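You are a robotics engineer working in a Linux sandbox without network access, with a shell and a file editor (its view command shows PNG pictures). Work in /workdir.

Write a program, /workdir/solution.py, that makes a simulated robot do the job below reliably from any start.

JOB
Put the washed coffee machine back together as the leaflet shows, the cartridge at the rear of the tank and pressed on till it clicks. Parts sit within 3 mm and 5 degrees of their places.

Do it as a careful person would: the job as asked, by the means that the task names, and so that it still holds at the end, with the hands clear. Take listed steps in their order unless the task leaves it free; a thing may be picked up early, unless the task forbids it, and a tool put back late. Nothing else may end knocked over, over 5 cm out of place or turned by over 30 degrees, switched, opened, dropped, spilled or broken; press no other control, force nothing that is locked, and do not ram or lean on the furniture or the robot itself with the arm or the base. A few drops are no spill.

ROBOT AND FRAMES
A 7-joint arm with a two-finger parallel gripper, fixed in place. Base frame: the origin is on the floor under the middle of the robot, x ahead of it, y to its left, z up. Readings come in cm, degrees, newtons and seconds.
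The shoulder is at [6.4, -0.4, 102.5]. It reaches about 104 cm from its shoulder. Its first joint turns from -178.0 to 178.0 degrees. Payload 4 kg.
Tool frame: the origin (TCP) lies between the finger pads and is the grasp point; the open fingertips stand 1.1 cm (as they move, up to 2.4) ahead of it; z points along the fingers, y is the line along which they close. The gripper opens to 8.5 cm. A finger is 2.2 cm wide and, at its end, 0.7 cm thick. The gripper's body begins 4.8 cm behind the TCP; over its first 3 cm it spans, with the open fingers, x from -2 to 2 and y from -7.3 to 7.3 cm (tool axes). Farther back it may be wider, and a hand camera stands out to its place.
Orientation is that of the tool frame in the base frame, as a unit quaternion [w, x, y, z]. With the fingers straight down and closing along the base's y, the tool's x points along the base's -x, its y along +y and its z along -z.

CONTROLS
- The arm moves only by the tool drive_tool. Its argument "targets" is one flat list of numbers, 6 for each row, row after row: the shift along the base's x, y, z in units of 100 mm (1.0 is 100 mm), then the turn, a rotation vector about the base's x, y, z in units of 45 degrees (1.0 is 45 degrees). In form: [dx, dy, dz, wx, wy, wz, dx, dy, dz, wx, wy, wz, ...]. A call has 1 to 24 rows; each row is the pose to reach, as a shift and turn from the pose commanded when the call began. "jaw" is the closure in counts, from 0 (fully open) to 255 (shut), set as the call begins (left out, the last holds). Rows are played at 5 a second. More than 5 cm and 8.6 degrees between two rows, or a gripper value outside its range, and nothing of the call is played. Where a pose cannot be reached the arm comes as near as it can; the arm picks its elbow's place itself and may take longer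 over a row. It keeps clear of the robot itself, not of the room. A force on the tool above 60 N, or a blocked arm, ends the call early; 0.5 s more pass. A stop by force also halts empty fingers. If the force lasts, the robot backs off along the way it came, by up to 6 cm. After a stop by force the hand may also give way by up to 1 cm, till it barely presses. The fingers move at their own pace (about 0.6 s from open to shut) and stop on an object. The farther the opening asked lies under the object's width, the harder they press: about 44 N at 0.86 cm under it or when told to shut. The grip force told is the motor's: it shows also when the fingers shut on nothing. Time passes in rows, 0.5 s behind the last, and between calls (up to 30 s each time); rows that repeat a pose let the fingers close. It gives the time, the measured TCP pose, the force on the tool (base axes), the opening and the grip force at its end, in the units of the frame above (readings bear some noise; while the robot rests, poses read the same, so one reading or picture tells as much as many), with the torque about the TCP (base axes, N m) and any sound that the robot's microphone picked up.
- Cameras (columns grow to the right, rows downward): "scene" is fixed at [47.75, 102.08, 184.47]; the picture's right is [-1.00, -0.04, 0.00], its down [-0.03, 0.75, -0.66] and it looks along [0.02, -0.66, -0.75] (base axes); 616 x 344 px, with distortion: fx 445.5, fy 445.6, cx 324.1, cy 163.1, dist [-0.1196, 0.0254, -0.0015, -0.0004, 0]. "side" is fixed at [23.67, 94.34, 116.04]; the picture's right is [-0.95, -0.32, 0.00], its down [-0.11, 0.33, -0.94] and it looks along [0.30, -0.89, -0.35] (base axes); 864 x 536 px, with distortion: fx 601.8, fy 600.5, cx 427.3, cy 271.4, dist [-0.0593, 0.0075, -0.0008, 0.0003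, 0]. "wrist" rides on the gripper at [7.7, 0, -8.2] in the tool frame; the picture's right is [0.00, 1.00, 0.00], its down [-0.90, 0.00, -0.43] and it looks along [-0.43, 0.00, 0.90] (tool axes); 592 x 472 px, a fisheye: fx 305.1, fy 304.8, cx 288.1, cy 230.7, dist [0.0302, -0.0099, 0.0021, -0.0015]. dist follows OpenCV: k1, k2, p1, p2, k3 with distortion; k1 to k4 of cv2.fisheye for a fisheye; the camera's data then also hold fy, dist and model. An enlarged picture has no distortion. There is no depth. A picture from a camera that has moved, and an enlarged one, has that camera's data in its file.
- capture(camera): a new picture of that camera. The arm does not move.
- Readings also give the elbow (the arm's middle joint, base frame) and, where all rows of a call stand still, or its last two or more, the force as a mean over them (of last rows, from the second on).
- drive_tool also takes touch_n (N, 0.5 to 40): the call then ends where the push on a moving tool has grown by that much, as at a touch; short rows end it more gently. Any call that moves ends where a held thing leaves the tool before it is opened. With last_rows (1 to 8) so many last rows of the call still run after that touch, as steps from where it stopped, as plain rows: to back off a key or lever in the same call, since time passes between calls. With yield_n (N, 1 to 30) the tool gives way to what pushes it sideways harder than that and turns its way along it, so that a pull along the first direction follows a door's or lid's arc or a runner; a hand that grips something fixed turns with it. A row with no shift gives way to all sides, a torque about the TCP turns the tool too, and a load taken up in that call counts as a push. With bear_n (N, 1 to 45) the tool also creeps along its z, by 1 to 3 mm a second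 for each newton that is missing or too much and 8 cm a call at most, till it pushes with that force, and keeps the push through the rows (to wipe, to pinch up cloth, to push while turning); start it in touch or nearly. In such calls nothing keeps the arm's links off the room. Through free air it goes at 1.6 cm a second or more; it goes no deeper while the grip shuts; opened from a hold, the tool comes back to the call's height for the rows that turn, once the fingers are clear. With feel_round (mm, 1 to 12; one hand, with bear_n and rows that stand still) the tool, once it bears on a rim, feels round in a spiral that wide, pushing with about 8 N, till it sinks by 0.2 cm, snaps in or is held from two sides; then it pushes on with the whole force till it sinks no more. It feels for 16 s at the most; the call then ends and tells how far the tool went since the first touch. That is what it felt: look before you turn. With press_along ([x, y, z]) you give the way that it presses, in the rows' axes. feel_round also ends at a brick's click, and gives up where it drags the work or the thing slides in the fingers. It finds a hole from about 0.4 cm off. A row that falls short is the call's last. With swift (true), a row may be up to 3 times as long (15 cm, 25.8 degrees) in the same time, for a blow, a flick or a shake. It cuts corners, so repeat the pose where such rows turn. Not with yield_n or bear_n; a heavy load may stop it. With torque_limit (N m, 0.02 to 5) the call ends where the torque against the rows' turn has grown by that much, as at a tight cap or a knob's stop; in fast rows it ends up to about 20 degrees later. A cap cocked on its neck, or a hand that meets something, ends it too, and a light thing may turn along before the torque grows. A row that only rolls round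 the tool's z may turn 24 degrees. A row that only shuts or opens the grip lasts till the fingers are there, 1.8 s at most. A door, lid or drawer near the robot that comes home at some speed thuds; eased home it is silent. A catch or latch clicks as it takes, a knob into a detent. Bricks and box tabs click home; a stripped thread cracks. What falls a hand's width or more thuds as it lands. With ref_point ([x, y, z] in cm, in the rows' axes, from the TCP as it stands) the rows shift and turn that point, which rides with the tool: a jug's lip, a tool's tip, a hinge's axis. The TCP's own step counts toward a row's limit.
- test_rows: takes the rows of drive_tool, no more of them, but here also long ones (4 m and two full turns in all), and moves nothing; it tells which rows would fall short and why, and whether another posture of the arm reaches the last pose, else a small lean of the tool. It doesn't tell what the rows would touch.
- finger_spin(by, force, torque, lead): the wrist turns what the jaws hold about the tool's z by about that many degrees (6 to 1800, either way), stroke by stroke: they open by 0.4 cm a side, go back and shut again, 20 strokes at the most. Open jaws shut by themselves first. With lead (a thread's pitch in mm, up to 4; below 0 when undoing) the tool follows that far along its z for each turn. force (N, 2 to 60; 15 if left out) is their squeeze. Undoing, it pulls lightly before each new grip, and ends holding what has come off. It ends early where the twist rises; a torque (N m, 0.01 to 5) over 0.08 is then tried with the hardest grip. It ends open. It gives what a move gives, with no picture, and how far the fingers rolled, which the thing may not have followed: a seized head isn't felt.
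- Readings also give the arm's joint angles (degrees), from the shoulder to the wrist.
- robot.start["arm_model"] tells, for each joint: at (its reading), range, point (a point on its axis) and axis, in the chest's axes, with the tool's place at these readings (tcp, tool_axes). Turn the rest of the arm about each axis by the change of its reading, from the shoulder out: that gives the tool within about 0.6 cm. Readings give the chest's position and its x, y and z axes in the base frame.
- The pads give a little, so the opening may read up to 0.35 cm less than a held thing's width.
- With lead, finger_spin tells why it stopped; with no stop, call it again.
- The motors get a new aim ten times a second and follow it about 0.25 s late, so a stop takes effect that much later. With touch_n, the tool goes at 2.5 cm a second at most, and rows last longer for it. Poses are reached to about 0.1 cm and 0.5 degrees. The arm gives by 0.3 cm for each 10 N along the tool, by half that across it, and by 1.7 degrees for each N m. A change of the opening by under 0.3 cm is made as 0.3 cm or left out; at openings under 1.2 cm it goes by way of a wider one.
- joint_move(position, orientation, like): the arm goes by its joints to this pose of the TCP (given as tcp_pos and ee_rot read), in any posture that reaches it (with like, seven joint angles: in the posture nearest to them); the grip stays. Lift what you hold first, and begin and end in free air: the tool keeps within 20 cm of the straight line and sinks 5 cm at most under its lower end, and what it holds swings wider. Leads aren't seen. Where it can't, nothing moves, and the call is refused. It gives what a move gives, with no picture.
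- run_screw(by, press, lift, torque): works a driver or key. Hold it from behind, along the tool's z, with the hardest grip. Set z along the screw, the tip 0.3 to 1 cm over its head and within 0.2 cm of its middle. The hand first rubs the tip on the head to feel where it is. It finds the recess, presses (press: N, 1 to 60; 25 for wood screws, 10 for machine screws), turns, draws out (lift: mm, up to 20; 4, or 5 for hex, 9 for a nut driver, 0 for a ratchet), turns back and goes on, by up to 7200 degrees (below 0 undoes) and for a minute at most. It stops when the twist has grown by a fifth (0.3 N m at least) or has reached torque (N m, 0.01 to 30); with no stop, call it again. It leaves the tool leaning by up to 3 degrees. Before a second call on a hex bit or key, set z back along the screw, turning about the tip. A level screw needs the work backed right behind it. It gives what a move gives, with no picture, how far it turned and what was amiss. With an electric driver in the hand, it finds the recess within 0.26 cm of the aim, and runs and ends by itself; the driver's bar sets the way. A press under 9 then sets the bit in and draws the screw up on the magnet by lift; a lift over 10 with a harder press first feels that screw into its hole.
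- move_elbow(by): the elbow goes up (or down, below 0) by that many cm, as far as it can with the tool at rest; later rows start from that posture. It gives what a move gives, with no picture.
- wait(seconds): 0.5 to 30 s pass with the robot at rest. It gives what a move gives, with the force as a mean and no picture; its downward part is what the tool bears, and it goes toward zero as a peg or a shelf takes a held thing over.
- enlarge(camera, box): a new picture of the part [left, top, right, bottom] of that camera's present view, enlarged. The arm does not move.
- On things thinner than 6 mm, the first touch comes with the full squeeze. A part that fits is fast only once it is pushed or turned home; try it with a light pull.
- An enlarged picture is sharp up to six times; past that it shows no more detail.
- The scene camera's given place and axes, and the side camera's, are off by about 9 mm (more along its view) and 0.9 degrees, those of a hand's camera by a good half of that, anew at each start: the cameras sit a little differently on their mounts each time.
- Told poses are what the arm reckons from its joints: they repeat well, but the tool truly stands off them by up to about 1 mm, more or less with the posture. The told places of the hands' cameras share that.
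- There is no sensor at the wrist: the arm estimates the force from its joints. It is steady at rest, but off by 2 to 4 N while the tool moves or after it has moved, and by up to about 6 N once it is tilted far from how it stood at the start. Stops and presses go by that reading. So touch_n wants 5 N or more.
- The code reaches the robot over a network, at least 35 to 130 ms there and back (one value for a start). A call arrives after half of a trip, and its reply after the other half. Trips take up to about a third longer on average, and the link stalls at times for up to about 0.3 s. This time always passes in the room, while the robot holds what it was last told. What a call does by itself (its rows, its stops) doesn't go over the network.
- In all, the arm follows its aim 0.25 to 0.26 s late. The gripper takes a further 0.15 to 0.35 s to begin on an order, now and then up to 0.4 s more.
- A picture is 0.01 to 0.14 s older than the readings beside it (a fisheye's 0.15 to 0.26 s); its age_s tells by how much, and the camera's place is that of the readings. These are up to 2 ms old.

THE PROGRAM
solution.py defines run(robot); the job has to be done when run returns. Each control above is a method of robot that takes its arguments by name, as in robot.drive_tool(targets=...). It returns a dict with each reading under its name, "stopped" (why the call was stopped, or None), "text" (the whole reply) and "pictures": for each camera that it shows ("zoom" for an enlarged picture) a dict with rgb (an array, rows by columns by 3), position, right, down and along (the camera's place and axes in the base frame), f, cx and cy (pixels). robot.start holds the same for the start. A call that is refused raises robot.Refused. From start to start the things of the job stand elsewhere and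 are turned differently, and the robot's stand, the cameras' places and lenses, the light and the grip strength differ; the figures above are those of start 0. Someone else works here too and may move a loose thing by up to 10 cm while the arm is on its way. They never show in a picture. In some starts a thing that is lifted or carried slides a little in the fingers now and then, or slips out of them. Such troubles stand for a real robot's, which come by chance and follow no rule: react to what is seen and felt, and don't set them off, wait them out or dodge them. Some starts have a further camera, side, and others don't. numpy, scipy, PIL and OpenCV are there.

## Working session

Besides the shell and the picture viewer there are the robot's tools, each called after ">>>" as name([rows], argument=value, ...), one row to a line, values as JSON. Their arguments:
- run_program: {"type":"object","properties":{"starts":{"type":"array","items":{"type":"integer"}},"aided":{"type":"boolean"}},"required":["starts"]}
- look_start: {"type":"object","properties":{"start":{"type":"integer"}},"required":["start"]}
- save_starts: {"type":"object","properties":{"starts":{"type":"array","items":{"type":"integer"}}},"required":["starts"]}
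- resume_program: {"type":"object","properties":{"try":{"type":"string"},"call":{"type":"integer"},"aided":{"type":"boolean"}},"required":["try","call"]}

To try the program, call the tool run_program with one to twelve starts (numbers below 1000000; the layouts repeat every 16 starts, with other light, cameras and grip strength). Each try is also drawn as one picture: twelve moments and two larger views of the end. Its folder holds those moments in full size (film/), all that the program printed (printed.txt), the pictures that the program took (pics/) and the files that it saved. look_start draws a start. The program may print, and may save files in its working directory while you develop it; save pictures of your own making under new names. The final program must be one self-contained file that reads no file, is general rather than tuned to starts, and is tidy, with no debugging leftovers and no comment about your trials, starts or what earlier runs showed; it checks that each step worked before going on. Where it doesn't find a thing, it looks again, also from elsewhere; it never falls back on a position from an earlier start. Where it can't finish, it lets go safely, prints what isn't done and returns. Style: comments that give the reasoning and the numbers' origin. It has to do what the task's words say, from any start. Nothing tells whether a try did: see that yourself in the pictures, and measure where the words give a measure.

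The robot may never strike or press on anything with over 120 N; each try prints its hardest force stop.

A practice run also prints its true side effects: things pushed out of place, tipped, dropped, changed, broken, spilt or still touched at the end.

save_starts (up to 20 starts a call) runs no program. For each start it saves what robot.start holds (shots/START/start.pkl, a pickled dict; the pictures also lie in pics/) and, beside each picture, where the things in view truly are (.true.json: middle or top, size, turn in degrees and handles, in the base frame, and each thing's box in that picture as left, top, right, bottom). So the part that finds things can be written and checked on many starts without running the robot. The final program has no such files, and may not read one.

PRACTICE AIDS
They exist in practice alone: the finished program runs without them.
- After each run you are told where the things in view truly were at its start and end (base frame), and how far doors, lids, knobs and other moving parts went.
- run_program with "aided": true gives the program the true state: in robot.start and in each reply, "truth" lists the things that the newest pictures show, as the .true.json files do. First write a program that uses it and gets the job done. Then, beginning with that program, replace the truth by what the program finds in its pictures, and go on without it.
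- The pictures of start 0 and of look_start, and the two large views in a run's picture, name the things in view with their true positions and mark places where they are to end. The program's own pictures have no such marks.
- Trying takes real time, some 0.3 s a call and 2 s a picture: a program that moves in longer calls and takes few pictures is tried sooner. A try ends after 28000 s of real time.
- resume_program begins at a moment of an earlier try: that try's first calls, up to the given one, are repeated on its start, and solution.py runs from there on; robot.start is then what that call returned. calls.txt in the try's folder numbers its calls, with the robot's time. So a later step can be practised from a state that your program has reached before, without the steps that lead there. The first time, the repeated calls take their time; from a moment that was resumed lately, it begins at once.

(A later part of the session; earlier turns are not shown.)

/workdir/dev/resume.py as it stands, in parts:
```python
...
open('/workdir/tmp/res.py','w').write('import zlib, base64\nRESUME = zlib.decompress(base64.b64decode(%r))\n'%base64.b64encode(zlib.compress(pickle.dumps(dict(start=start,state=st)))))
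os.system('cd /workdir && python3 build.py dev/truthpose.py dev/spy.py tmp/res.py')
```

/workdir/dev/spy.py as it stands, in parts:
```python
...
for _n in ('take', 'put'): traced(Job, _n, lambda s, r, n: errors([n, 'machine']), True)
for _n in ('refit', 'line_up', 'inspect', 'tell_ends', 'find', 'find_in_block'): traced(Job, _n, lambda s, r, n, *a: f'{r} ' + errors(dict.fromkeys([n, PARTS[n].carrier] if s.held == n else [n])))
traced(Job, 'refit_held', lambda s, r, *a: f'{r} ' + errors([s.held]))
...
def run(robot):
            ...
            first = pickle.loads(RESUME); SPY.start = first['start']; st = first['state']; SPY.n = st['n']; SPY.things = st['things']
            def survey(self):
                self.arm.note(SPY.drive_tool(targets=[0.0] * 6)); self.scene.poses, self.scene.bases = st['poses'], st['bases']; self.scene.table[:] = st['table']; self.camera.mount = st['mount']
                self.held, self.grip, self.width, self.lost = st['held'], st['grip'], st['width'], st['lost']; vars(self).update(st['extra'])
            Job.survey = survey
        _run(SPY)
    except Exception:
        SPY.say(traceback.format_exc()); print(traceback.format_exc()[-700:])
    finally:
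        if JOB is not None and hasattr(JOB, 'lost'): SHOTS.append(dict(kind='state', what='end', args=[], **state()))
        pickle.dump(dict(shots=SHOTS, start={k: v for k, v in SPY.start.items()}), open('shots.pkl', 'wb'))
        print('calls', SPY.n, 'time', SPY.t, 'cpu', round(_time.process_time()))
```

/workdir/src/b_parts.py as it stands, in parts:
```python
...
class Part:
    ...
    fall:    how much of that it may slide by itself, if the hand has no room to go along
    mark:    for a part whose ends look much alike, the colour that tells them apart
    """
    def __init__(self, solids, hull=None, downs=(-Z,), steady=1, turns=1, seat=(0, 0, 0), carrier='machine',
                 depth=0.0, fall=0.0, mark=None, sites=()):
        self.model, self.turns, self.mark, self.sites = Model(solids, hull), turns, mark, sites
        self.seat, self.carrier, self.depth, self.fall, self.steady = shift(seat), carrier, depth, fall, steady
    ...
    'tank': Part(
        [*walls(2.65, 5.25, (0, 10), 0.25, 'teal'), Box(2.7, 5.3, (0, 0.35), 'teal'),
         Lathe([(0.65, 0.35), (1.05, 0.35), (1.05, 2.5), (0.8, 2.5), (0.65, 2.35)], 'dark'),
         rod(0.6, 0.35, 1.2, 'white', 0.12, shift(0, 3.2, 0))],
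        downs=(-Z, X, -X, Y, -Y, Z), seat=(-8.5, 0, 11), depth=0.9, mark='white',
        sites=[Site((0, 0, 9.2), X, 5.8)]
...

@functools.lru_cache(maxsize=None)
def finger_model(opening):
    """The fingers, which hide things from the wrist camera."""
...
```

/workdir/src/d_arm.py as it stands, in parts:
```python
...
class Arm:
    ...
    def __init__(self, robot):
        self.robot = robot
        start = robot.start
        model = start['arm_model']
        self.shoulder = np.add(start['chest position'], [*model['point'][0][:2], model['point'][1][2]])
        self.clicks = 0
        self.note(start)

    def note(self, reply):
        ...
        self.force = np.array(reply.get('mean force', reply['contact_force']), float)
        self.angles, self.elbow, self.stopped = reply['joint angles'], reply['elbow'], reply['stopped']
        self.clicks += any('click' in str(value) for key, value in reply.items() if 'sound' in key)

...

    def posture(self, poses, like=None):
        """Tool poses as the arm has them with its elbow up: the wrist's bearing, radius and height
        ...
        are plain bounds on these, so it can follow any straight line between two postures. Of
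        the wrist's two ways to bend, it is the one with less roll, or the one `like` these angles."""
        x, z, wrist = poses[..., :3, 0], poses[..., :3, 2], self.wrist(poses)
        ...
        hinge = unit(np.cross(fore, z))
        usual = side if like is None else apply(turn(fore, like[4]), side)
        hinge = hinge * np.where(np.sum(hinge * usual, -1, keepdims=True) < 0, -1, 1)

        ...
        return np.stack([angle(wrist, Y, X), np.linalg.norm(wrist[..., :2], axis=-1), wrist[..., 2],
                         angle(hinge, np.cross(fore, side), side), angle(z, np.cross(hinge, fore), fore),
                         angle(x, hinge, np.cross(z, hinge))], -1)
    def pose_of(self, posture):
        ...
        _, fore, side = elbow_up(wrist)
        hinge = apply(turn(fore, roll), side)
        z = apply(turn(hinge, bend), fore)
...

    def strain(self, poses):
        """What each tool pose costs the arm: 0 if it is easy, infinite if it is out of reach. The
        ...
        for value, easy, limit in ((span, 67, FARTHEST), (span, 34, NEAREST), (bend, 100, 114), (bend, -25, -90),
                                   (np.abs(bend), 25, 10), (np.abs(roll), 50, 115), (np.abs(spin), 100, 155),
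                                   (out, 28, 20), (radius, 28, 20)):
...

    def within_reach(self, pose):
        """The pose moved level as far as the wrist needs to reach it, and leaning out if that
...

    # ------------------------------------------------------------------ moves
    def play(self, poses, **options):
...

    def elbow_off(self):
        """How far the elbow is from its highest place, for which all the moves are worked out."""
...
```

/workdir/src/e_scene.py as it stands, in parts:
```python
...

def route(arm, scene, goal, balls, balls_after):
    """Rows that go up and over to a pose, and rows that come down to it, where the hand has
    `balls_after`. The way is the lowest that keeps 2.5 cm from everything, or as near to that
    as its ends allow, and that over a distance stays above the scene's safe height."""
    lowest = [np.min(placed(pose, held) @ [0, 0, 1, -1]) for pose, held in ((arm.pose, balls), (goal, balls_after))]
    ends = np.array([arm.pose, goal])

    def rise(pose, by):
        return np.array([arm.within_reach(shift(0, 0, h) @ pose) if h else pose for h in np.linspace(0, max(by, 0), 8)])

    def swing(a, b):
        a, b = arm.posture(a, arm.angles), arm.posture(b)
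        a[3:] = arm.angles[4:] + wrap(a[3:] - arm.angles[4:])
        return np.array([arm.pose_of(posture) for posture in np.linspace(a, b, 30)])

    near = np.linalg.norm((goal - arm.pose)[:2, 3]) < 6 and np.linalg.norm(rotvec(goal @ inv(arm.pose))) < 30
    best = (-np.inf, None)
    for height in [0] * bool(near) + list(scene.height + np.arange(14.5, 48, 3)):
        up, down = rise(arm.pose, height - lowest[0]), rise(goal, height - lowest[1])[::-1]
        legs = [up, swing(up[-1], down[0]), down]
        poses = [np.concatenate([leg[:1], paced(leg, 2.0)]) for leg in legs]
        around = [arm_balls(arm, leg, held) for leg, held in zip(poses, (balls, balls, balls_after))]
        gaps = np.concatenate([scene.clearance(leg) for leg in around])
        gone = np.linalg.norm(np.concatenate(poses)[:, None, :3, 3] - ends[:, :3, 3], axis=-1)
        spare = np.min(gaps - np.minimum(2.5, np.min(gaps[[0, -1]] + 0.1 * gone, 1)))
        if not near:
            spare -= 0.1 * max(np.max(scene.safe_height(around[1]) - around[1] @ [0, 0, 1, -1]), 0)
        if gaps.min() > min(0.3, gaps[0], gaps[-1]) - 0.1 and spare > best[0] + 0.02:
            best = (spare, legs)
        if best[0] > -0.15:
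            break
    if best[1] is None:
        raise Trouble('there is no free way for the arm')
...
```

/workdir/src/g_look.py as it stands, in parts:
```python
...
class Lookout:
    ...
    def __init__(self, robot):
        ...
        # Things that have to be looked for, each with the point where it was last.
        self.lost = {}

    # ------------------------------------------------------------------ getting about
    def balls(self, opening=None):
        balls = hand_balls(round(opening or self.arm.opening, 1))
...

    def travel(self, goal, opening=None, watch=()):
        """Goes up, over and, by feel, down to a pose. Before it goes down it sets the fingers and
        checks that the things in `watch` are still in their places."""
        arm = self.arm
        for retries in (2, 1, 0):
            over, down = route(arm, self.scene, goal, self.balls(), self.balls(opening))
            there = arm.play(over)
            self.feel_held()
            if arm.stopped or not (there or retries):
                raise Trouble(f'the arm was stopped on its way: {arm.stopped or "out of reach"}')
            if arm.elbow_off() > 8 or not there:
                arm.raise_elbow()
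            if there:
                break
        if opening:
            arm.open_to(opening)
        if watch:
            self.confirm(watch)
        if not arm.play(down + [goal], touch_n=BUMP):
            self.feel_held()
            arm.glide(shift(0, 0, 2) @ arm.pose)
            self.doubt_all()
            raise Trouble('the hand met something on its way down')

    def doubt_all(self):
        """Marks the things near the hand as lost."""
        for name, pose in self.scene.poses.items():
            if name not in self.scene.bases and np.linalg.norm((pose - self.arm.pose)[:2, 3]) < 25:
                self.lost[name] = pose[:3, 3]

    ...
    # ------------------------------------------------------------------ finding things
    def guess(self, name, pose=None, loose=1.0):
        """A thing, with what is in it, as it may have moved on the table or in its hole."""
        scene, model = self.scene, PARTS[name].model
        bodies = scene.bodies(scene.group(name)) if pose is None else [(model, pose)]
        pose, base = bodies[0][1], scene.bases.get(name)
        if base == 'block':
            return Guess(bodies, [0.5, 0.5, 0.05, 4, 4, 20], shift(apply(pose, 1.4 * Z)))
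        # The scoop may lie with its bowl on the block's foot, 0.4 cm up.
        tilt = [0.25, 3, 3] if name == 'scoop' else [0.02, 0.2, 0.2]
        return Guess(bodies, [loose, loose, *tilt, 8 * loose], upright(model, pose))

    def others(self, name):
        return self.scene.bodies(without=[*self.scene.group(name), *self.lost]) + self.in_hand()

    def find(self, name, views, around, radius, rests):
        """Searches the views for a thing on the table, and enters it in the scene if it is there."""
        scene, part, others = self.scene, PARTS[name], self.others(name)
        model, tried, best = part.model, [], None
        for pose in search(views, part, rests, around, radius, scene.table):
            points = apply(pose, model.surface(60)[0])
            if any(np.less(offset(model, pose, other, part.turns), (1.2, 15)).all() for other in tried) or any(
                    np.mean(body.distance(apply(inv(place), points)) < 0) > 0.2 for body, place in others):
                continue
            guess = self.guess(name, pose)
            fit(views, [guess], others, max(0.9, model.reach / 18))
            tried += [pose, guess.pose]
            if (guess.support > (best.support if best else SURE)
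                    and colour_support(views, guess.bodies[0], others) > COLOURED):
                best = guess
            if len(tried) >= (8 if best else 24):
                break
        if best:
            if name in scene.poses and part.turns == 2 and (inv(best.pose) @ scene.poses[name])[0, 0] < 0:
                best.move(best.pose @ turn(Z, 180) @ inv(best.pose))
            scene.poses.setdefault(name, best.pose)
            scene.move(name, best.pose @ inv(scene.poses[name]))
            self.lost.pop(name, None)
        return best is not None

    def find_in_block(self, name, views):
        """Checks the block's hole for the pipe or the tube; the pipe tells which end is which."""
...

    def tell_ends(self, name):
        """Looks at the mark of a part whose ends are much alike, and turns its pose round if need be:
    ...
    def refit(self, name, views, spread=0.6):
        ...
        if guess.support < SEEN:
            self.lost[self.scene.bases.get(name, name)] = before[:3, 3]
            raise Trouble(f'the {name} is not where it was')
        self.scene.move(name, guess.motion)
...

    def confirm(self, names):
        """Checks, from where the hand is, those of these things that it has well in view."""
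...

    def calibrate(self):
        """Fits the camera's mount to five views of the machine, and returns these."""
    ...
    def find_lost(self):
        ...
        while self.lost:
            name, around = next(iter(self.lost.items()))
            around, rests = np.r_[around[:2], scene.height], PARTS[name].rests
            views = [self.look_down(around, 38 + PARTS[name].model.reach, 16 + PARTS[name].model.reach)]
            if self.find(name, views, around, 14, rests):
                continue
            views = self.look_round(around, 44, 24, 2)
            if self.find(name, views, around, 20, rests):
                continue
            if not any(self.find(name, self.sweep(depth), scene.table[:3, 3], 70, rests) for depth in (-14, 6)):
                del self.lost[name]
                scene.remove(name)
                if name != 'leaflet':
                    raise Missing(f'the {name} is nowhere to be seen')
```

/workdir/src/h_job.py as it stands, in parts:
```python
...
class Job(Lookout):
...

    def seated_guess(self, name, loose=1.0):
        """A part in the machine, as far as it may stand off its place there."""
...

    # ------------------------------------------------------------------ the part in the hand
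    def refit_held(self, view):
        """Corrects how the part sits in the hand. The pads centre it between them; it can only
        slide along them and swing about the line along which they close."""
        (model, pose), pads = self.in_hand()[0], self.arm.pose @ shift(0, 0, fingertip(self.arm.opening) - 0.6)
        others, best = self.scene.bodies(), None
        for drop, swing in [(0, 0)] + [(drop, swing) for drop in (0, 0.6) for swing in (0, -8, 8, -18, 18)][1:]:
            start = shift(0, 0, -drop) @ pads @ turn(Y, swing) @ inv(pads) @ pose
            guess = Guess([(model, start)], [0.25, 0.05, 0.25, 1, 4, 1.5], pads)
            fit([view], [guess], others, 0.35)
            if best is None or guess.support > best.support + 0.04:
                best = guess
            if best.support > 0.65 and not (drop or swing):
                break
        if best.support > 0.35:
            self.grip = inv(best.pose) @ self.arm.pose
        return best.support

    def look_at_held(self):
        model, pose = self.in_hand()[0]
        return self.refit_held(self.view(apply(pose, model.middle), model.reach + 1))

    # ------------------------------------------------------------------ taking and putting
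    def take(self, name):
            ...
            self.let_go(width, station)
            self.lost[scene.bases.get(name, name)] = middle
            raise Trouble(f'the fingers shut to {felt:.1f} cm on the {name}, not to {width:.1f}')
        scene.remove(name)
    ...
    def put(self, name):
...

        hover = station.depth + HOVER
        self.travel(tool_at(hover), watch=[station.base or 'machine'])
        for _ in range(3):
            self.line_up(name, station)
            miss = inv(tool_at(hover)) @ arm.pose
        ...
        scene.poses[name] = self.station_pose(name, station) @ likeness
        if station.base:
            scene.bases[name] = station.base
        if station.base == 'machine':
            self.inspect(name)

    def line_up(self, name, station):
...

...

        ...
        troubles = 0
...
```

```bash
cd /workdir && python3 - <<'EOF'
import pickle
s=pickle.load(open('/workdir/shots/0/start.pkl','rb'))
for k,v in s['arm_model'].items(): print(k,v)
EOF
cd dev; python3 - <<'EOF'
from show import *
d=loadrun('011_start5')
ims=[]
for n,box in ((48,(200,90,400,190)),(52,(200,60,400,160)),(57,(190,110,410,220)),(52,(150,250,350,350))):
    v,s,nx=getview(d,n); ims.append(cv2.resize(v.rgb[box[1]:box[3],box[0]:box[2]],(700,350),interpolation=cv2.INTER_CUBIC))
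sheet([np.clip(i*1.6,0,255).astype(np.uint8) for i in ims],2)
EOF
```

```text
at [44.55, 13.92, 0.11, 79.19, -0.05, 86.92, 135.59]
range [[-175.0, 175.0], [-126.0, 126.0], [-175.0, 175.0], [2.0, 145.0], [-175.0, 175.0], [-117.0, 117.0], [-175.0, 175.0]]
point [[6.0, 0.0, -12.84], [6.38, -0.38, 0.0], [10.43, 2.71, 20.42], [13.59, 6.72, 40.84], [28.01, 21.75, 39.71], [35.55, 29.16, 39.13], [35.52, 29.18, 22.39]]
axis [[0.0, 0.0, 1.0], [-0.7015, 0.7126, 0.0], [-0.1714, -0.1688, -0.9706], [-0.7002, 0.714, -0.0005], [-0.7129, -0.6991, 0.0543], [-0.7001, 0.714, 0.0004], [0.0006, 0.0001, 1.0]]
slides [False, False, False, False, False, False, False]
tcp [35.51, 29.17, 8.18]
tool_axes [[-1.0, -0.0005, 0.0006], [-0.0005, 1.0, -0.0001], [-0.0006, -0.0001, -1.0]]
```

View /workdir/tmp/a.png

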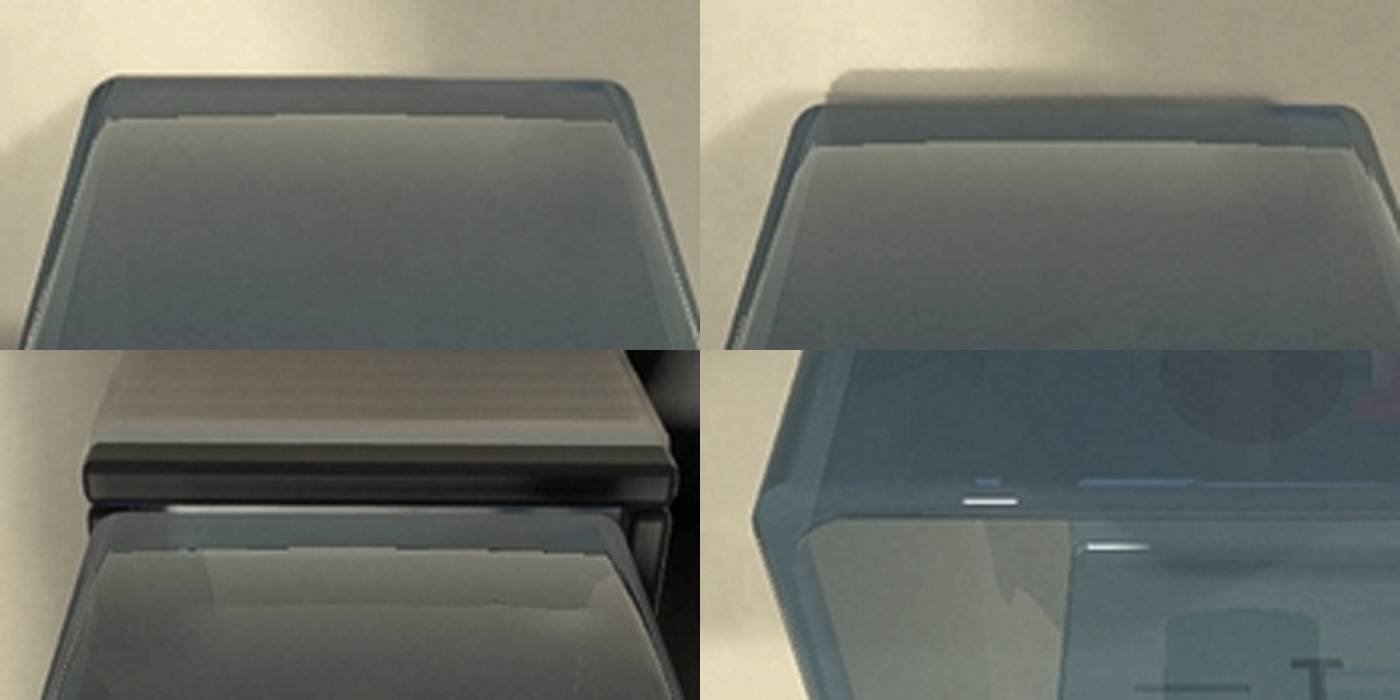

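```bash
cd /workdir && cp -r src /tmp/src_ctx3 && python3 - <<'EOF'
import re
p='src/d_arm.py'; s=open(p).read()
s=s.replace('''        start = robot.start
        model = start['arm_model']
        self.shoulder = np.add(start['chest position'], [*model['point'][0][:2], model['point'][1][2]])
        self.clicks = 0
        self.note(start)
''','''        model, self.chest = robot.start['arm_model'], np.array(robot.start['chest position'])
        self.joints = list(zip(self.chest + model['point'], unit(model['axis']), model['at']))
        self.first_pose = frame(self.chest + model['tcp'], *model['tool_axes'])
        self.shoulder = self.chest + [*model['point'][0][:2], model['point'][1][2]]
        self.clicks = 0
        self.note(robot.start)
''')
s=s.replace('''        self.angles, self.elbow, self.stopped = reply['joint angles'], reply['elbow'], reply['stopped']
''','''        self.angles, self.stopped = np.array(reply['joint angles']), reply['stopped']
''')
s=s.replace('''        the wrist's two ways to bend, it is the one with less roll, or the one `like` these angles."""''','''        the wrist's two ways to bend, it is the one whose roll is nearer to `like`."""''')
s=s.replace("def posture(self, poses, like=None):","def posture(self, poses, like=0.0):")
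s=s.replace('''        usual = side if like is None else apply(turn(fore, like[4]), side)
''','''        usual = side * np.cos(np.radians(like)) + np.cross(fore, side) * np.sin(np.radians(like))
''')
s=s.replace('''    def strain(self, poses):''','''    def angles_for(self, pose, like=0.0):
        """The joint angles of a pose's posture."""
        bearing, _, _, roll, bend, spin = self.posture(pose, like)
        elbow, fore, _ = elbow_up(self.wrist(pose))
        return np.array([bearing, heading((elbow[2], elbow @ radial(bearing))), 0, angle_between(elbow, fore), roll, bend, spin])

    def forward(self, angles):
        """The tool's poses for rows of joint angles."""
        poses = np.eye(4)
        for (point, axis, at), column in zip(self.joints, angles.T):
            poses = poses @ shift(point) @ np.array([turn(axis, angle - at) for angle in column]) @ shift(-point)
        return poses @ self.first_pose

    def strain(self, poses):''')
s=s.replace("(np.abs(bend), 25, 10)","(np.abs(bend), 28, 14)")
i=s.index("    def within_reach"); j=s.index("    # ------------------------------------------------------------------ moves")
s=s[:i]+'''    def rise(self, pose, by):
        """A way up from a pose. It draws in as far as the wrist needs to reach, and leans out where
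        the wrist would bend too far. Where it would come straight, at which the arm swings its
        elbow round, the wrist is kept as it is; the hand then swings up by half as much again."""
        if by <= 0:
            return pose[None]
        first = self.posture(pose)
        for stiff in (False, True):
            way = []
            for height in np.linspace(0, by / 1.5 if stiff else by, 8)[1:]:
                up = shift(0, 0, height) @ pose
                _, radius, level = self.posture(up)[:3]
                limits = np.sqrt(np.maximum(np.array([NEAREST + 1, FARTHEST - 0.2]) ** 2 - level ** 2, 20 ** 2))
                inward = self.wrist(up) * [1, 1, 0] * (np.clip(radius, *limits) / radius - 1)
                way.append(np.minimum(self.posture(shift(inward) @ up, first[3]), [999, 999, 999, 999, 114, 999]))
            way = np.array(way)
            if stiff:
                way[:, 3:] = first[3:]
            if (np.min(way[:, 4] * np.sign(first[4])) > min(abs(first[4]), 24) - 1
                    and np.abs(way[:, 3] - first[3]).max() < 45 and np.abs(way[:, 5]).max() < 160):
                break
        return np.array([pose] + [self.pose_of(posture) for posture in way])

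'''+s[j:]
i=s.index("    def elbow_off")
s=s[:i]+'''    def swing(self, angles, pose):
        """Goes by the joints, through rows of angles, to the pose that they end at. This is what
        keeps the elbow up. Each move stays so near its chord that it needs no detour."""
        way = self.forward(angles)
        ends = way[[0, -1], :3, 3]
        aside = np.linalg.norm(way[:, :3, 3] - np.linspace(*ends, len(way)), axis=1).max()
        if len(way) > 4 and (aside > 14 or way[:, 2, 3].min() < ends[:, 2].min() - 3):
            half = len(way) // 2
            return self.swing(angles[:half + 1], way[half]) and self.swing(angles[half:], pose)
        try:
            self.note(self.robot.joint_move(position=pose[:3, 3].tolist(), like=angles[-1].tolist(),
                                            orientation=np.roll(Rotation.from_matrix(pose[:3, :3]).as_quat(), 1).tolist()))
        except self.robot.Refused:
            return self.play(paced(np.array([self.pose, *way[1:-1], pose])))
        return not self.stopped
'''
open(p,'w').write(s)

p='src/e_scene.py'; s=open(p).read()
i=s.index("def route("); j=s.index("@functools.lru_cache(maxsize=None)\ndef sight_frames")
s=s[:i]+'''def route(arm, scene, goal, balls, balls_after):
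    """A way up, joint angles that swing over, and a way down to a pose, where the hand has
    `balls_after`. It is the lowest route that keeps 2.5 cm from everything, or as near to that as
    its ends allow, and that over a distance stays above the scene's safe height."""
    lowest = [np.min(placed(pose, held) @ [0, 0, 1, -1]) for pose, held in ((arm.pose, balls), (goal, balls_after))]
    ends = np.array([arm.pose, goal])
    near = np.linalg.norm((goal - arm.pose)[:2, 3]) < 6 and np.linalg.norm(rotvec(goal @ inv(arm.pose))) < 30
    best = (-np.inf, None)
    for height in [0] * bool(near) + list(scene.height + np.arange(14.5, 52, 3)):
        up, down = (arm.rise(pose, (height - low) * (height - low > 0.7)) for pose, low in zip(ends, lowest))
        first = arm.angles if len(up) == 1 else arm.angles_for(up[-1], arm.angles[4])
        angles = np.linspace(first, arm.angles_for(down[-1], arm.posture(goal)[3]), 41)
        over = arm.forward(angles)
        # The arm's model is off by up to a centimetre; at the ends it is known by how much.
        over[:, :3, 3] += np.linspace((up[-1] - over[0])[:3, 3], (down[-1] - over[-1])[:3, 3], len(over))
        legs = [np.concatenate([leg[:1], paced(leg, 2.0)]) if len(leg) > 1 else leg for leg in (up, over, down[::-1])]
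        around = [arm_balls(arm, leg, held) for leg, held in zip(legs, (balls, balls, balls_after))]
        gaps = np.concatenate([scene.clearance(leg) for leg in around])
        gone = np.linalg.norm(np.concatenate(legs)[:, None, :3, 3] - ends[:, :3, 3], axis=-1)
        spare = np.min(gaps - np.minimum(2.5, np.min(gaps[[0, -1]] + 0.1 * gone, 1)))
        if not near:
            spare -= 0.1 * max(np.max(scene.safe_height(around[1]) - around[1] @ [0, 0, 1, -1]), 0)
        if gaps.min() > min(0.3, gaps[0], gaps[-1]) - 0.1 and spare > best[0] + 0.02:
            best = (spare, (up, angles, down[::-1]))
        if best[0] > -0.15:
            break
    if best[1] is None:
        raise Trouble('there is no free way for the arm')
    return best[1]


'''+s[j:]
open(p,'w').write(s)

p='src/b_parts.py'; s=open(p).read()
s=s.replace("[*walls(2.65, 5.25, (0, 10), 0.25, 'teal'), Box(2.7, 5.3, (0, 0.35), 'teal'),","[*walls(2.65, 5.25, (0, 10), 0.25, 'teal', 0.12), Box(2.7, 5.3, (0.01, 0.35), 'teal'),")
open(p,'w').write(s)
EOF
cd dev; cat > t_fk.py <<'EOF'
from t_plan import *
arm,scene=setup(5)
print(arm.angles, arm.angles_for(arm.pose)); print(arm.forward(arm.angles[None])[0]-arm.pose)
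rng=np.random.default_rng(0)
for k in range(8):
    q=np.array([rng.uniform(-60,60),rng.uniform(0,60),0,rng.uniform(40,120),rng.uniform(-80,80),rng.uniform(-80,110),rng.uniform(-150,150)])
    T=arm.forward(q[None])[0]; q2=arm.angles_for(T); print(q.round(),(q2-q).round(1),(arm.forward(q2[None])[0]-T)[:3,3])
EOF
python3 t_fk.py; cat > t_tank.py <<'EOF'
from show import *
d=loadrun('011_start5'); m=PARTS['tank'].model
for n in (39,44,46,48,52,57):
    v,s,nx=getview(d,n); t=truth_poses(s['things'].values())['tank']
    for spread in (.12,.3,.6):
        g=Guess([(m,shift(.1,.1,0)@t)],[1,1,0,0,0,8] if n<52 else [.3,.3,.3,3,3,3],level(m,t)); fit([v],[g],[],spread)
        print(n,spread,round(g.support,2),g.count,(g.pose-t)[:3,3],rotvec(g.pose@inv(t)))
EOF
python3 t_tank.py
```

```text
[ -2.1  15.8 -37.8  76.8   9.6  90.6 145.5] [ 25.34  12.44   0.    77.67  -0.    89.89 154.66]
[[ 0.   -0.   -0.   -0.05]
 [-0.   -0.    0.   -0.03]
 [ 0.    0.    0.   -0.  ]
 [ 0.    0.    0.    0.  ]]
[ 16.  16.   0.  43. -77.  75. 124.] [  0.2  -0.    0.   -0.1 154.6  -0.1  -0.1] [ 16.59 -55.62  -0.03]
[  13.   44.    0.   83.   70.   75. -149.] [   0.1   -0.     0.     0.1 -139.2    0.1   -0.1] [-12.55  54.74   0.03]
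[ 43.   2.   0.  98. -52.  84.  12.] [  0.2   0.    0.   -0.  103.8  -0.1  -0.2] [ 33.01 -35.28  -0.03]
[-24.  25.   0.  42. -60.  47.  44.] [  0.1  -0.    0.   -0.1 120.1  -0.1  -0.2] [-15.9  -35.92  -0.02]
[ 14.  23.   0. 120.  77.  50.  45.] [   0.2    0.     0.     0.1 -153.8    0.1   -0.1] [-11.27  45.14   0.02]
[ 23.  23.   0.  51.  35.  20. -57.] [  0.2  -0.    0.    0.  -71.3   0.1  -0.4] [-4.84 11.49  0.02]
[ -2.  53.   0. 115. -23.  29. -53.] [ 0.2  0.   0.  -0.  45.6  0.  -0.1] [ -0.32 -11.37  -0.01]
[ 11.  20.   0.  71.  62. -37.  37.] [   0.2   -0.     0.     0.1 -124.7    0.1    0.2] [  6.49 -32.     0.03]
39 0.12 0.82 469 [ 0.16  0.21 -0.  ] [-0.    0.    0.17]
39 0.3 0.82 467 [ 0.16  0.21 -0.  ] [-0.    0.    0.18]
39 0.6 0.82 469 [ 0.16  0.21 -0.  ] [-0.    0.    0.17]
44 0.12 0.8 291 [ 0.15  0.14 -0.  ] [-0.    0.    0.06]
44 0.3 0.8 292 [ 0.15  0.14 -0.  ] [-0.    0.    0.06]
44 0.6 0.8 291 [ 0.15  0.14 -0.  ] [-0.    0.    0.06]
46 0.12 0.81 332 [ 0.22  0.16 -0.  ] [ 0.   -0.    0.01]
46 0.3 0.8 334 [ 0.22  0.16 -0.  ] [ 0.   -0.    0.02]
46 0.6 0.81 333 [ 0.22  0.16 -0.  ] [-0.   -0.    0.03]
48 0.12 0.77 299 [ 0.15  0.15 -0.  ] [-0.   -0.    0.08]
48 0.3 0.77 299 [ 0.15  0.15 -0.  ] [-0.   -0.    0.08]
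48 0.6 0.77 299 [ 0.15  0.15 -0.  ] [-0.   -0.    0.08]
52 0.12 0.73 299 [ 0.14  0.12 -0.16] [-0.06  0.38  0.09]
52 0.3 0.71 298 [ 0.14  0.12 -0.15] [-0.08  0.34  0.08]
52 0.6 0.72 298 [ 0.14  0.12 -0.15] [-0.06  0.33  0.06]
57 0.12 0.74 301 [ 0.21  0.21 -0.1 ] [ 0.27 -1.37  0.03]
57 0.3 0.73 301 [ 0.23  0.21 -0.09] [ 0.3  -1.41  0.06]
57 0.6 0.73 302 [ 0.22  0.22 -0.1 ] [ 0.31 -1.38  0.05]
```

```bash
cd /workdir && grep -m1 -o "stopped in row.*" runs/011_start5/log.txt; python3 - <<'EOF'
p='src/d_arm.py'; s=open(p).read()
s=s.replace("usual = side * np.cos(np.radians(like)) + np.cross(fore, side) * np.sin(np.radians(like))","usual = side * np.cos(np.radians(like)) + np.cross(side, fore) * np.sin(np.radians(like))")
s=s.replace("angle(hinge, np.cross(fore, side), side)","angle(hinge, np.cross(side, fore), side)")
s=s.replace("hinge = apply(turn(fore, roll), side)","hinge = apply(turn(fore, -roll), side)")
open(p,'w').write(s)

p='src/e_scene.py'; s=open(p).read()
s=s.replace('''        # The arm's model is off by up to a centimetre; at the ends it is known by how much.
        over[:, :3, 3] += np.linspace((up[-1] - over[0])[:3, 3], (down[-1] - over[-1])[:3, 3], len(over))
''','')
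s=s.replace("def route(arm, scene, goal, balls, balls_after):","def route(arm, scene, goal, balls, balls_after, may_rise=True):")
s=s.replace('''    ends = np.array([arm.pose, goal])
    near''','''    ends, lowest[0] = np.array([arm.pose, goal]), lowest[0] if may_rise else np.inf
    near''')
s=s.replace("up, down = (arm.rise(pose, (height - low) * (height - low > 0.7)) for pose, low in zip(ends, lowest))","up, down = (arm.rise(pose, height - low if height - low > 0.7 else 0) for pose, low in zip(ends, lowest))")
open(p,'w').write(s)

p='src/g_look.py'; s=open(p).read()
i=s.index("    def travel("); j=s.index("    def doubt_all")
s=s[:i]+'''    def travel(self, goal, opening=None, watch=()):
        """Goes up, over and, by feel, down to a pose. Before it goes down it sets the fingers and
        checks that the things in `watch` are still in their places."""
        arm, may_rise = self.arm, True
        # The arm picks its elbow's place as it rises, so the swing is worked out again up there.
        for rises_left in range(4, -1, -1):
            up, angles, down = route(arm, self.scene, goal, self.balls(), self.balls(opening), may_rise and rises_left)
            may_rise = arm.play(paced(up)) if len(up) > 1 else arm.swing(angles, down[0])
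            self.feel_held()
            if arm.stopped or not (may_rise or len(up) > 1):
                self.doubt_all()
                raise Trouble(f'the arm was stopped on its way: {arm.stopped or "out of reach"}')
            if len(up) == 1:
                break
        if opening:
            arm.open_to(opening)
        if watch:
            self.confirm(watch)
        if not arm.play([*paced(down), goal] if len(down) > 1 else [goal], touch_n=BUMP):
            self.feel_held()
            arm.glide(shift(0, 0, 2) @ arm.pose)
            self.doubt_all()
            raise Trouble('the hand met something on its way down')
        self.feel_held()

'''+s[j:]

i=s.index("    def guess("); j=s.index("    def tell_ends")
s=s[:i]+'''    def guess(self, name, pose=None, loose=1.0):
        """A thing, with what is in it, as it may have moved on the table or in its holder."""
        scene, model = self.scene, PARTS[name].model
        known = scene.poses.get(name, pose)
        pose = known if pose is None else pose
        bodies = [(model, pose)] + [(body, pose @ inv(known) @ place) for body, place in scene.bodies(scene.group(name)[1:])]
        if scene.bases.get(name) == 'block':
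            return Guess(bodies, [0.3, 0.3, 0.02, 4, 4, 20], shift(apply(pose, 1.4 * Z)))
        if name in scene.bases:
            return Guess(bodies, loose * np.array([0.4, 0.4, 0.3, 3, 3, 4]), upright(model, pose))
        # The scoop may lie with its bowl on the block's foot, 0.4 cm up.
        tilt = [0.25, 3, 3] if name == 'scoop' else [0, 0, 0]
        return Guess(bodies, [loose, loose, *tilt, 8 * loose], upright(model, pose))

    def others(self, name):
        """The bodies that may hide a thing."""
        groups = [part for thing in (name, *self.lost) for part in self.scene.group(thing)]
        return self.scene.bodies(without=groups) + self.in_hand()

    def proof(self, views, guess, others):
        """How much speaks for a fitted guess: 0 unless a view has most of it, and its edges and
        colour are there; else the more, the more of its edges are."""
        model, pose = guess.bodies[0]
        points = apply(pose, model.surface(60)[0])
        if (guess.support < SURE or max(view.shows(points).mean() for view in views) < 0.6
                or colour_support(views, guess.bodies[0], others + guess.bodies[1:]) < COLOURED):
            return 0
        return (guess.support - SEEN) * np.sqrt(guess.count)

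    def find(self, name, views, around, radius, rests):
        """Searches the views for a thing on the table, and enters it in the scene if it is there."""
        scene, part, others = self.scene, PARTS[name], self.others(name)
        model, tried, most, best = part.model, [], 0, None
        for rough in search(views, part, rests, around, radius, scene.table):
            points = apply(rough, model.surface(60)[0])
            if any(np.less(offset(model, rough, other, part.turns), (1.2, 15)).all() for other in tried) or any(
                    np.mean(body.distance(apply(inv(place), points)) < 0) > 0.2 for body, place in others):
                continue
            # The block's ends differ only by what stands in it.
            for pose in rough @ (part.likenesses() if scene.group(name)[1:] else np.eye(4)[None]):
                guess = self.guess(name, pose)
                # A fit that is half way there is given more steps.
                for _ in range(3):
                    before = guess.support
                    fit(views, [guess], others, max(0.9, model.reach / 18))
                    if not max(0.33, before + 0.03) < guess.support < 0.7:
                        break
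                proof = self.proof(views, guess, others)
                if proof > most:
                    most, best = proof, guess.pose
            tried += [rough, guess.pose]
            if len(tried) >= (8 if most else 24):
                break
        if most:
            scene.move(name, best @ inv(scene.poses.setdefault(name, best)))
            self.lost.pop(name, None)
        return bool(most)

    def find_in_holder(self, name, views):
        """Checks whether a part is in a place that it was taken from or was being put into."""
        scene = self.scene
        for base, place in self.holders[name].items():
            scene.poses[name], scene.bases[name] = scene.poses[base] @ place, base
            guess, others = self.guess(name), self.others(name)
            fit(views, [guess], others, 0.5)
            if self.proof(views, guess, others):
                scene.poses[name] = guess.pose
                del self.lost[name]
                return True
            scene.remove(name)
        return False

'''+s[j:]
s=s.replace('''        self.lost = {}
''','''        self.lost = {}
        # For each part, its poses in the frames of the holders that it may have slipped into.
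        self.holders = {name: {} for name in PARTS}
''')
s=s.replace('''            self.lost[self.scene.bases.get(name, name)] = before[:3, 3]
            raise Trouble(f'the {name} is not where it was')''','''            self.lose(name)
            raise Trouble(f'the {name} is not where it was')''')
s=s.replace('''    def confirm(self, names):''','''    def lose(self, name):
        """Marks a thing as lost; a part in a holder may have been moved with that, or out of it."""
        scene = self.scene
        middle, base = apply(scene.poses[name], PARTS[name].model.middle), scene.bases.get(name)
        if base:
            self.lost[base] = scene.poses[base][:3, 3]
            self.holders[name][base] = inv(scene.poses[base]) @ scene.poses[name]
            self.riders[name] = base
        else:
            self.lost[name] = middle

    def confirm(self, names):''') if False else s
s=s.replace('''    def confirm(self, names):''','''    def lose(self, name):
        """Marks a thing as lost, and for a part in a holder that one too."""
        scene = self.scene
        for thing in filter(None, (scene.bases.get(name), name)):
            self.lost[thing] = apply(scene.poses[thing], PARTS[thing].model.middle)

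    def confirm(self, names):''')
s=s.replace('''            if name not in self.scene.bases and np.linalg.norm((pose - self.arm.pose)[:2, 3]) < 25:
                self.lost[name] = pose[:3, 3]''','''            if name not in self.scene.bases and np.linalg.norm((pose - self.arm.pose)[:2, 3]) < 25:
                self.lose(name)''')
i=s.index("    def survey("); j=s.index("    def calibrate")
s=s[:i]+'''    def survey(self):
        """Finds all the things, and with them how the camera sits on its mount."""
        scene, middle = self.scene, self.scene.table[:3, 3]
        views = self.sweep()
        for name in ('leaflet', 'machine'):
            if not self.find(name, views, middle, 70, PARTS[name].rests[:1]):
                self.lost[name] = middle
        self.find_lost()
        close = self.calibrate()
        # The pipe and the tube dry in the block, and are looked for as one with it.
        scene.poses.update(block=np.eye(4), pipe=BLOCK_HOLES['pipe'], tube=BLOCK_HOLES['tube'])
        scene.bases.update(pipe='block', tube='block')
        for name in ['block'] + [name for name in ORDER if name not in scene.bases]:
            if not self.find(name, views, middle, 70, PARTS[name].rests[:1]):
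                self.lost[name] = middle
        # All the things together, seen from near and far, give the mount more exactly still.
        names = [name for name in scene.poses if name not in (*scene.bases, *self.lost)]
        guesses = [self.guess(name, loose=0.5) for name in names]
        fit(views + close, guesses, [], 0.25, calibrate=True)
        for name, guess in zip(names, guesses):
            scene.move(name, guess.motion)
        scene.table[2, 3] = scene.poses['machine'][2, 3]
        edges = Guess([(TABLE_TOP, scene.table)], [2, 2, 0, 0, 0, 2], scene.table)
        fit(views, [edges], scene.bodies(), 2.0)
        if edges.support > SEEN:
            scene.table[:] = edges.pose

'''+s[j:]
s=s.replace('''            name, around = next(iter(self.lost.items()))
            around, rests = np.r_[around[:2], scene.height], PARTS[name].rests
            views = [self.look_down(around, 38 + PARTS[name].model.reach, 16 + PARTS[name].model.reach)]
            if self.find(name, views, around, 14, rests):
                continue
            views = self.look_round(around, 44, 24, 2)
            if self.find(name, views, around, 20, rests):
                continue
''','''            name, around = next(iter(self.lost.items()))
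            if name in scene.bases:
                around, base = scene.poses[name][:3, 3], scene.bases[name]
                self.holders[name][base] = inv(scene.poses[base]) @ scene.remove(name)
            around, rests = np.r_[around[:2], scene.height], PARTS[name].rests
            views = [self.look_down(around, 38 + PARTS[name].model.reach, 16 + PARTS[name].model.reach)]
            if self.find_in_holder(name, views) or self.find(name, views, around, 14, rests):
                continue
            views = self.look_round(around, 44, 24, 2)
            if self.find_in_holder(name, views) or self.find(name, views, around, 20, rests):
                continue
''')
open(p,'w').write(s)

p='src/h_job.py'; s=open(p).read()
i=s.index("    def seated_guess"); j=s.index("    def look_at_held")
s=s[:i]+'''    # ------------------------------------------------------------------ the part in the hand
    def refit_held(self, view):
        """Corrects how the part sits in the hand. The pads centre it between them; it can only
        slide along them and swing about the line along which they close. It is taken to have
        stayed about as it was, unless another start gives a clearly better fit."""
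        (model, pose), pads = self.in_hand()[0], self.arm.pose @ shift(0, 0, fingertip(self.arm.opening) - 0.6)
        others = self.scene.bodies()
        best = Guess([(model, pose)], [0.05, 0.03, 0.05, 0.4, 1.5, 0.5], pads)
        fit([view], [best], others, 0.15)
        for drop, swing in itertools.product((0, 0.6), (0, -8, 8, -18, 18)):
            start = shift(0, 0, -drop) @ pads @ turn(Y, swing) @ inv(pads) @ pose
            guess = Guess([(model, start)], [0.3, 0.05, 0.3, 1, 4, 1.5], pads)
            fit([view], [guess], others, 0.35)
            if guess.support > best.support + 0.05:
                best = guess
            if best.support > 0.65:
                break
        if best.support > 0.35:
            self.grip = inv(best.pose) @ self.arm.pose
        return best.support

'''+s[j:]
s=s.replace('''            self.lost[scene.bases.get(name, name)] = middle
''','''            self.lose(name)
''')
s=s.replace('''        scene.remove(name)
        self.held, self.grip, self.width = name, grip, arm.opening
        arm.glide(shift(0, 0, station.depth + HOVER) @ arm.pose, 1.0)
''','''        if station.base:
            self.holders[name][station.base] = inv(scene.poses[station.base]) @ scene.poses[name]
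        # The pads centre the part between them, but along them it stays where it was seen.
        miss = inv(goal) @ arm.pose
        scene.remove(name)
        self.held, self.width = name, arm.opening
        self.grip = grip @ shift(miss[:3, 3] * [1, 0, 1]) @ turn(Y, rotvec(miss)[1])
        arm.glide(shift(0, 0, station.depth + HOVER) @ arm.pose, 1.0)
''')
s=s.replace('''                guess = self.seated_guess(guide)
                fit([view], [guess], self.others(guide), 0.2)
                if guess.support > SEEN:
                    scene.poses[guide] = guess.pose
''','''                self.settle(guide, [view])

    def settle(self, name, views):
        """Measures where a seated part stands, within the play that its seat leaves it."""
        model, pose = self.scene.bodies([name])[0]
        seat = self.scene.poses['machine'] @ self.holders[name]['machine']
        if name == 'pipe':
            guess = Guess([(model, seat)], [0.05, 0.05, 0, 2, 2, 0], shift(apply(seat, Z)))
        else:
            guess = Guess([(model, seat)], [PARTS[name].play] * 2 + [0, 0, 0, 10 * PARTS[name].play], seat)
        fit(views, [guess], self.others(name), 0.3)
        if guess.support > SEEN:
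            self.scene.poses[name] = guess.pose
''')
i=s.index("        end = fall or -0.15"); j=s.index("    def assemble")
s=s[:i]+'''        end = fall or -0.2
        heights = np.r_[np.arange((arm.pose - tool_at(0))[2, 3], end, -CREEP), end, end]
        arm.play([shift(lead * np.clip((height - 1.0) / 0.8, 0, 1)) @ tool_at(height) for height in heights], touch_n=TOUCH)
        for reach in (4, 7, None):
            self.feel_held()
            left = (arm.pose - tool_at(0))[2, 3]
            if left < fall + (1.0 if name == 'cartridge' else 0.25) or not station.base:
                return left
            if reach:
                arm.play([arm.pose] * 3, bear_n=9, feel_round=reach, press_along=[0, 0, -1])
        arm.glide(tool_at(depth + HOVER), 1.0)
        raise Trouble(f'the {name} stops {left:.1f} cm over its seat')

    def press(self, clicks):
        arm = self.arm
        for force in (15, 25, 35, 45):
            if arm.clicks > clicks:
                break
            arm.play([arm.pose] * 8, bear_n=force, press_along=[0, 0, -1])
        arm.glide(shift(0, 0, 0.02 * max(arm.force[2], 0)) @ arm.pose)

    def inspect(self, name):
        model, pose = self.scene.bodies([name])[0]
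        view = self.view(apply(pose, model.middle), model.reach + 2)
        guess = self.guess(name)
        fit([view], [guess], self.others(name), 0.3)
        self.settle(name, [view])
        return guess.support

'''+s[j:]
s=s.replace('''        hover = station.depth + HOVER
        self.travel(''','''        hover = station.depth + HOVER
        if station.base:
            self.holders[name][station.base] = inv(scene.poses[station.base]) @ station.pose @ likeness
        self.travel(''')
open(p,'w').write(s)

p='src/b_parts.py'; s=open(p).read()
s=s.replace("depth=0.0, fall=0.0, mark=None, sites=()):","depth=0.0, fall=0.0, play=0.1, mark=None, sites=()):")
s=s.replace("self.model, self.turns, self.mark, self.sites = Model(solids, hull), turns, mark, sites","self.model, self.turns, self.play, self.mark, self.sites = Model(solids, hull), turns, play, mark, sites")
s=s.replace("    mark:    for a part","    play:    how far it may stand off the middle of its seat\n    mark:    for a part")
s=s.replace("seat=(-8.5, 0, 11), depth=0.9,","seat=(-8.5, 0, 11), depth=0.9, play=0.03,")
open(p,'w').write(s)

p='dev/spy.py'; s=open(p).read()
s=s.replace("'find', 'find_in_block')","'find', 'find_in_holder', 'settle')")
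open(p,'w').write(s)
EOF
cd dev; python3 t_fk.py | tail -4; cd ..; ./dv
```

```text
stopped in row 10: the force on the tool changed by as much as was asked; the commanded pose now lies on the row's line, as far along as the tool got 
[ 14.  23.   0. 120.  77.  50.  45.] [ 0.2  0.   0.   0.1 -0.1  0.1 -0.1] [-0.06  0.11 -0.03]
[ 23.  23.   0.  51.  35.  20. -57.] [ 0.2 -0.   0.   0.   0.4  0.1 -0.4] [-0.05  0.13 -0.01]
[ -2.  53.   0. 115. -23.  29. -53.] [ 0.2  0.   0.  -0.  -0.1  0.  -0.1] [ 0.01  0.14 -0.  ]
[ 11.  20.   0.  71.  62. -37.  37.] [ 0.2 -0.   0.   0.1 -0.2  0.1  0.2] [-0.03  0.12 -0.03]
2050 lines
```

>>> run_program(starts=[2,5], aided=true)

```text
start 2: the program ran to its end; ended at 947 s after 453 calls; force stops 0; side effects: none; picture: runs/012_start2/film.png
truly, at the start (base frame, cm): coffee machine middle [55.3, 1.0, 82.5], turned -75.0 degrees; water tank middle [75.4, 14.0, 79.0], turned -128.0 degrees; riser pipe middle [46.8, 35.7, 80.2], turned -102.0 degrees; tank lid middle [70.0, 25.4, 75.2], turned -94.0 degrees; coffee jug middle [60.9, -26.1, 78.0], turned -105.0 degrees; jug lid middle [63.7, -40.3, 75.1], turned -98.0 degrees; mixing tube middle [45.4, 28.8, 78.6], turned -102.0 degrees; basket bracket middle [38.0, -12.1, 75.4], turned -90.0 degrees; filter basket middle [36.0, -26.7, 77.0], turned 63.0 degrees; mesh filter middle [48.2, -21.9, 76.3], turned -85.0 degrees; basket lid middle [45.7, -44.0, 75.8], turned 172.0 degrees; outlet arm middle [37.3, 5.0, 75.2], turned 130.0 degrees; coffee scoop middle [33.7, 38.7, 74.9], turned 60.0 degrees; filter cartridge middle [52.8, 51.3, 75.3], turned -121.0 degrees; leaflet middle [82.5, -21.2, 87.3], turned -86.0 degrees
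truly, at the end (base frame, cm): coffee machine middle [55.3, 1.0, 82.5], turned -75.0 degrees; water tank middle [53.1, 9.2, 90.0], turned -75.0 degrees; riser pipe middle [53.1, 9.2, 91.2], turned -87.0 degrees; tank lid middle [53.2, 9.3, 95.6], turned -75.0 degrees; coffee jug middle [57.0, -5.6, 80.6], turned -76.0 degrees; jug lid middle [56.6, -3.7, 85.0], turned -29.0 degrees; mixing tube middle [56.7, -3.7, 82.8], turned -150.0 degrees; basket bracket middle [55.9, -1.5, 89.3], turned -75.0 degrees; filter basket middle [56.5, -3.8, 90.2], turned 137.0 degrees; mesh filter middle [56.5, -3.9, 90.0], turned 93.0 degrees; basket lid middle [56.5, -3.8, 94.5], turned 35.0 degrees; outlet arm middle [54.8, 2.7, 97.0], turned -76.0 degrees; coffee scoop middle [49.6, 1.9, 81.3], turned -77.0 degrees; filter cartridge middle [56.6, 10.1, 89.9], turned 26.0 degrees; drying block middle [45.4, 28.8, 75.6], turned -102.0 degrees; leaflet middle [82.5, -21.2, 87.3], turned -86.0 degrees
truly, parts that move: microwave start button slides from 0 (shut) to 2 (open) mm: -0 at the start, -0 to -0 on the way, -0 at the end
cartridge: the cartridge has slipped out of the fingers
scoop: the scoop is not where it was
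calls 453 time 947.2 cpu 116

start 5: the program ran to its end; ended at 517 s after 242 calls; force stops 0; side effects: cm jug lid is still touched; picture: runs/012_start5/film.png
truly, at the start (base frame, cm): coffee machine middle [54.5, 1.5, 82.5], turned -90.0 degrees; water tank middle [61.8, 20.2, 79.0], turned 82.0 degrees; riser pipe middle [36.3, 34.7, 80.2], turned -93.0 degrees; tank lid middle [68.9, 32.3, 75.2], turned 2.0 degrees; coffee jug middle [62.4, -20.2, 78.0], turned -93.0 degrees; jug lid middle [62.5, -33.7, 75.1], turned -101.0 degrees; mixing tube middle [36.0, 27.7, 78.6], turned -93.0 degrees; basket bracket middle [41.3, -12.5, 75.4], turned -87.0 degrees; filter basket middle [37.2, -38.5, 77.0], turned 11.0 degrees; mesh filter middle [67.1, -47.3, 76.3], turned -128.0 degrees; basket lid middle [49.9, -28.6, 75.8], turned -77.0 degrees; outlet arm middle [37.9, 6.5, 75.2], turned -15.0 degrees; coffee scoop middle [66.6, 3.0, 74.9], turned 23.0 degrees; filter cartridge middle [46.9, 23.0, 75.3], turned 79.0 degrees; drying block middle [36.0, 27.7, 75.6], turned -93.0 degrees
truly, at the end (base frame, cm): coffee machine middle [54.5, 1.5, 82.5], turned -90.0 degrees; water tank middle [54.5, 10.0, 90.0], turned -89.0 degrees; riser pipe middle [54.5, 10.0, 91.2], turned -89.0 degrees; tank lid middle [54.4, 9.9, 95.6], turned -89.0 degrees; coffee jug middle [54.5, -5.5, 80.6], turned -90.0 degrees; jug lid middle [54.4, -3.5, 86.7], turned 109.0 degrees; mixing tube middle [36.0, 27.7, 78.6], turned -93.0 degrees; basket bracket middle [41.3, -12.5, 75.4], turned -87.0 degrees; filter basket middle [37.2, -38.5, 77.0], turned 11.0 degrees; mesh filter middle [67.1, -47.3, 76.3], turned -128.0 degrees; basket lid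 middle [49.9, -28.6, 75.8], turned -77.0 degrees; outlet arm middle [37.9, 6.5, 75.2], turned -15.0 degrees; coffee scoop middle [66.6, 3.0, 74.9], turned 23.0 degrees; filter cartridge middle [57.7, 10.0, 89.8], turned -171.0 degrees; leaflet middle [84.6, -7.2, 87.3], turned -90.0 degrees; drying block middle [36.0, 27.7, 75.6], turned -93.0 degrees
truly, parts that move: microwave start button slides from 0 (shut) to 2 (open) mm: -0 at the start, -0 to -0 on the way, -0 at the end
jug lid: the machine is not where it was
jug lid: the machine is not where it was
jug lid: the machine is not where it was
jug lid: the machine is not where it was
jug lid: the machine is not where it was
jug lid: the machine is not where it was
    ~~~~~~~~^^^^^^
  File "solution.py", line 2010, in g
    try: r = f(self, *a, **kw)
             ~^^^^^^^^^^^^^^^^
  File "solution.py", line 1839, in put
    self.line_up(name, station)
    ~~~~~~~~~~~~^^^^^^^^^^^^^^^
  File "solution.py", line 2010, in g
    try: r = f(self, *a, **kw)
             ~^^^^^^^^^^^^^^^^
  File "solution.py", line 1866, in line_up
    self.refit(station.base, [view], 0.35)
    ~~~~~~~~~~^^^^^^^^^^^^^^^^^^^^^^^^^^^^
  File "solution.py", line 2010, in g
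    try: r = f(self, *a, **kw)
             ~^^^^^^^^^^^^^^^^
  File "solution.py", line 1633, in refit
    raise Trouble(f'the {name} is not where it was')
<run_path>.Trouble: the machine is not where it was

calls 242 time 517.0 cpu 60
```

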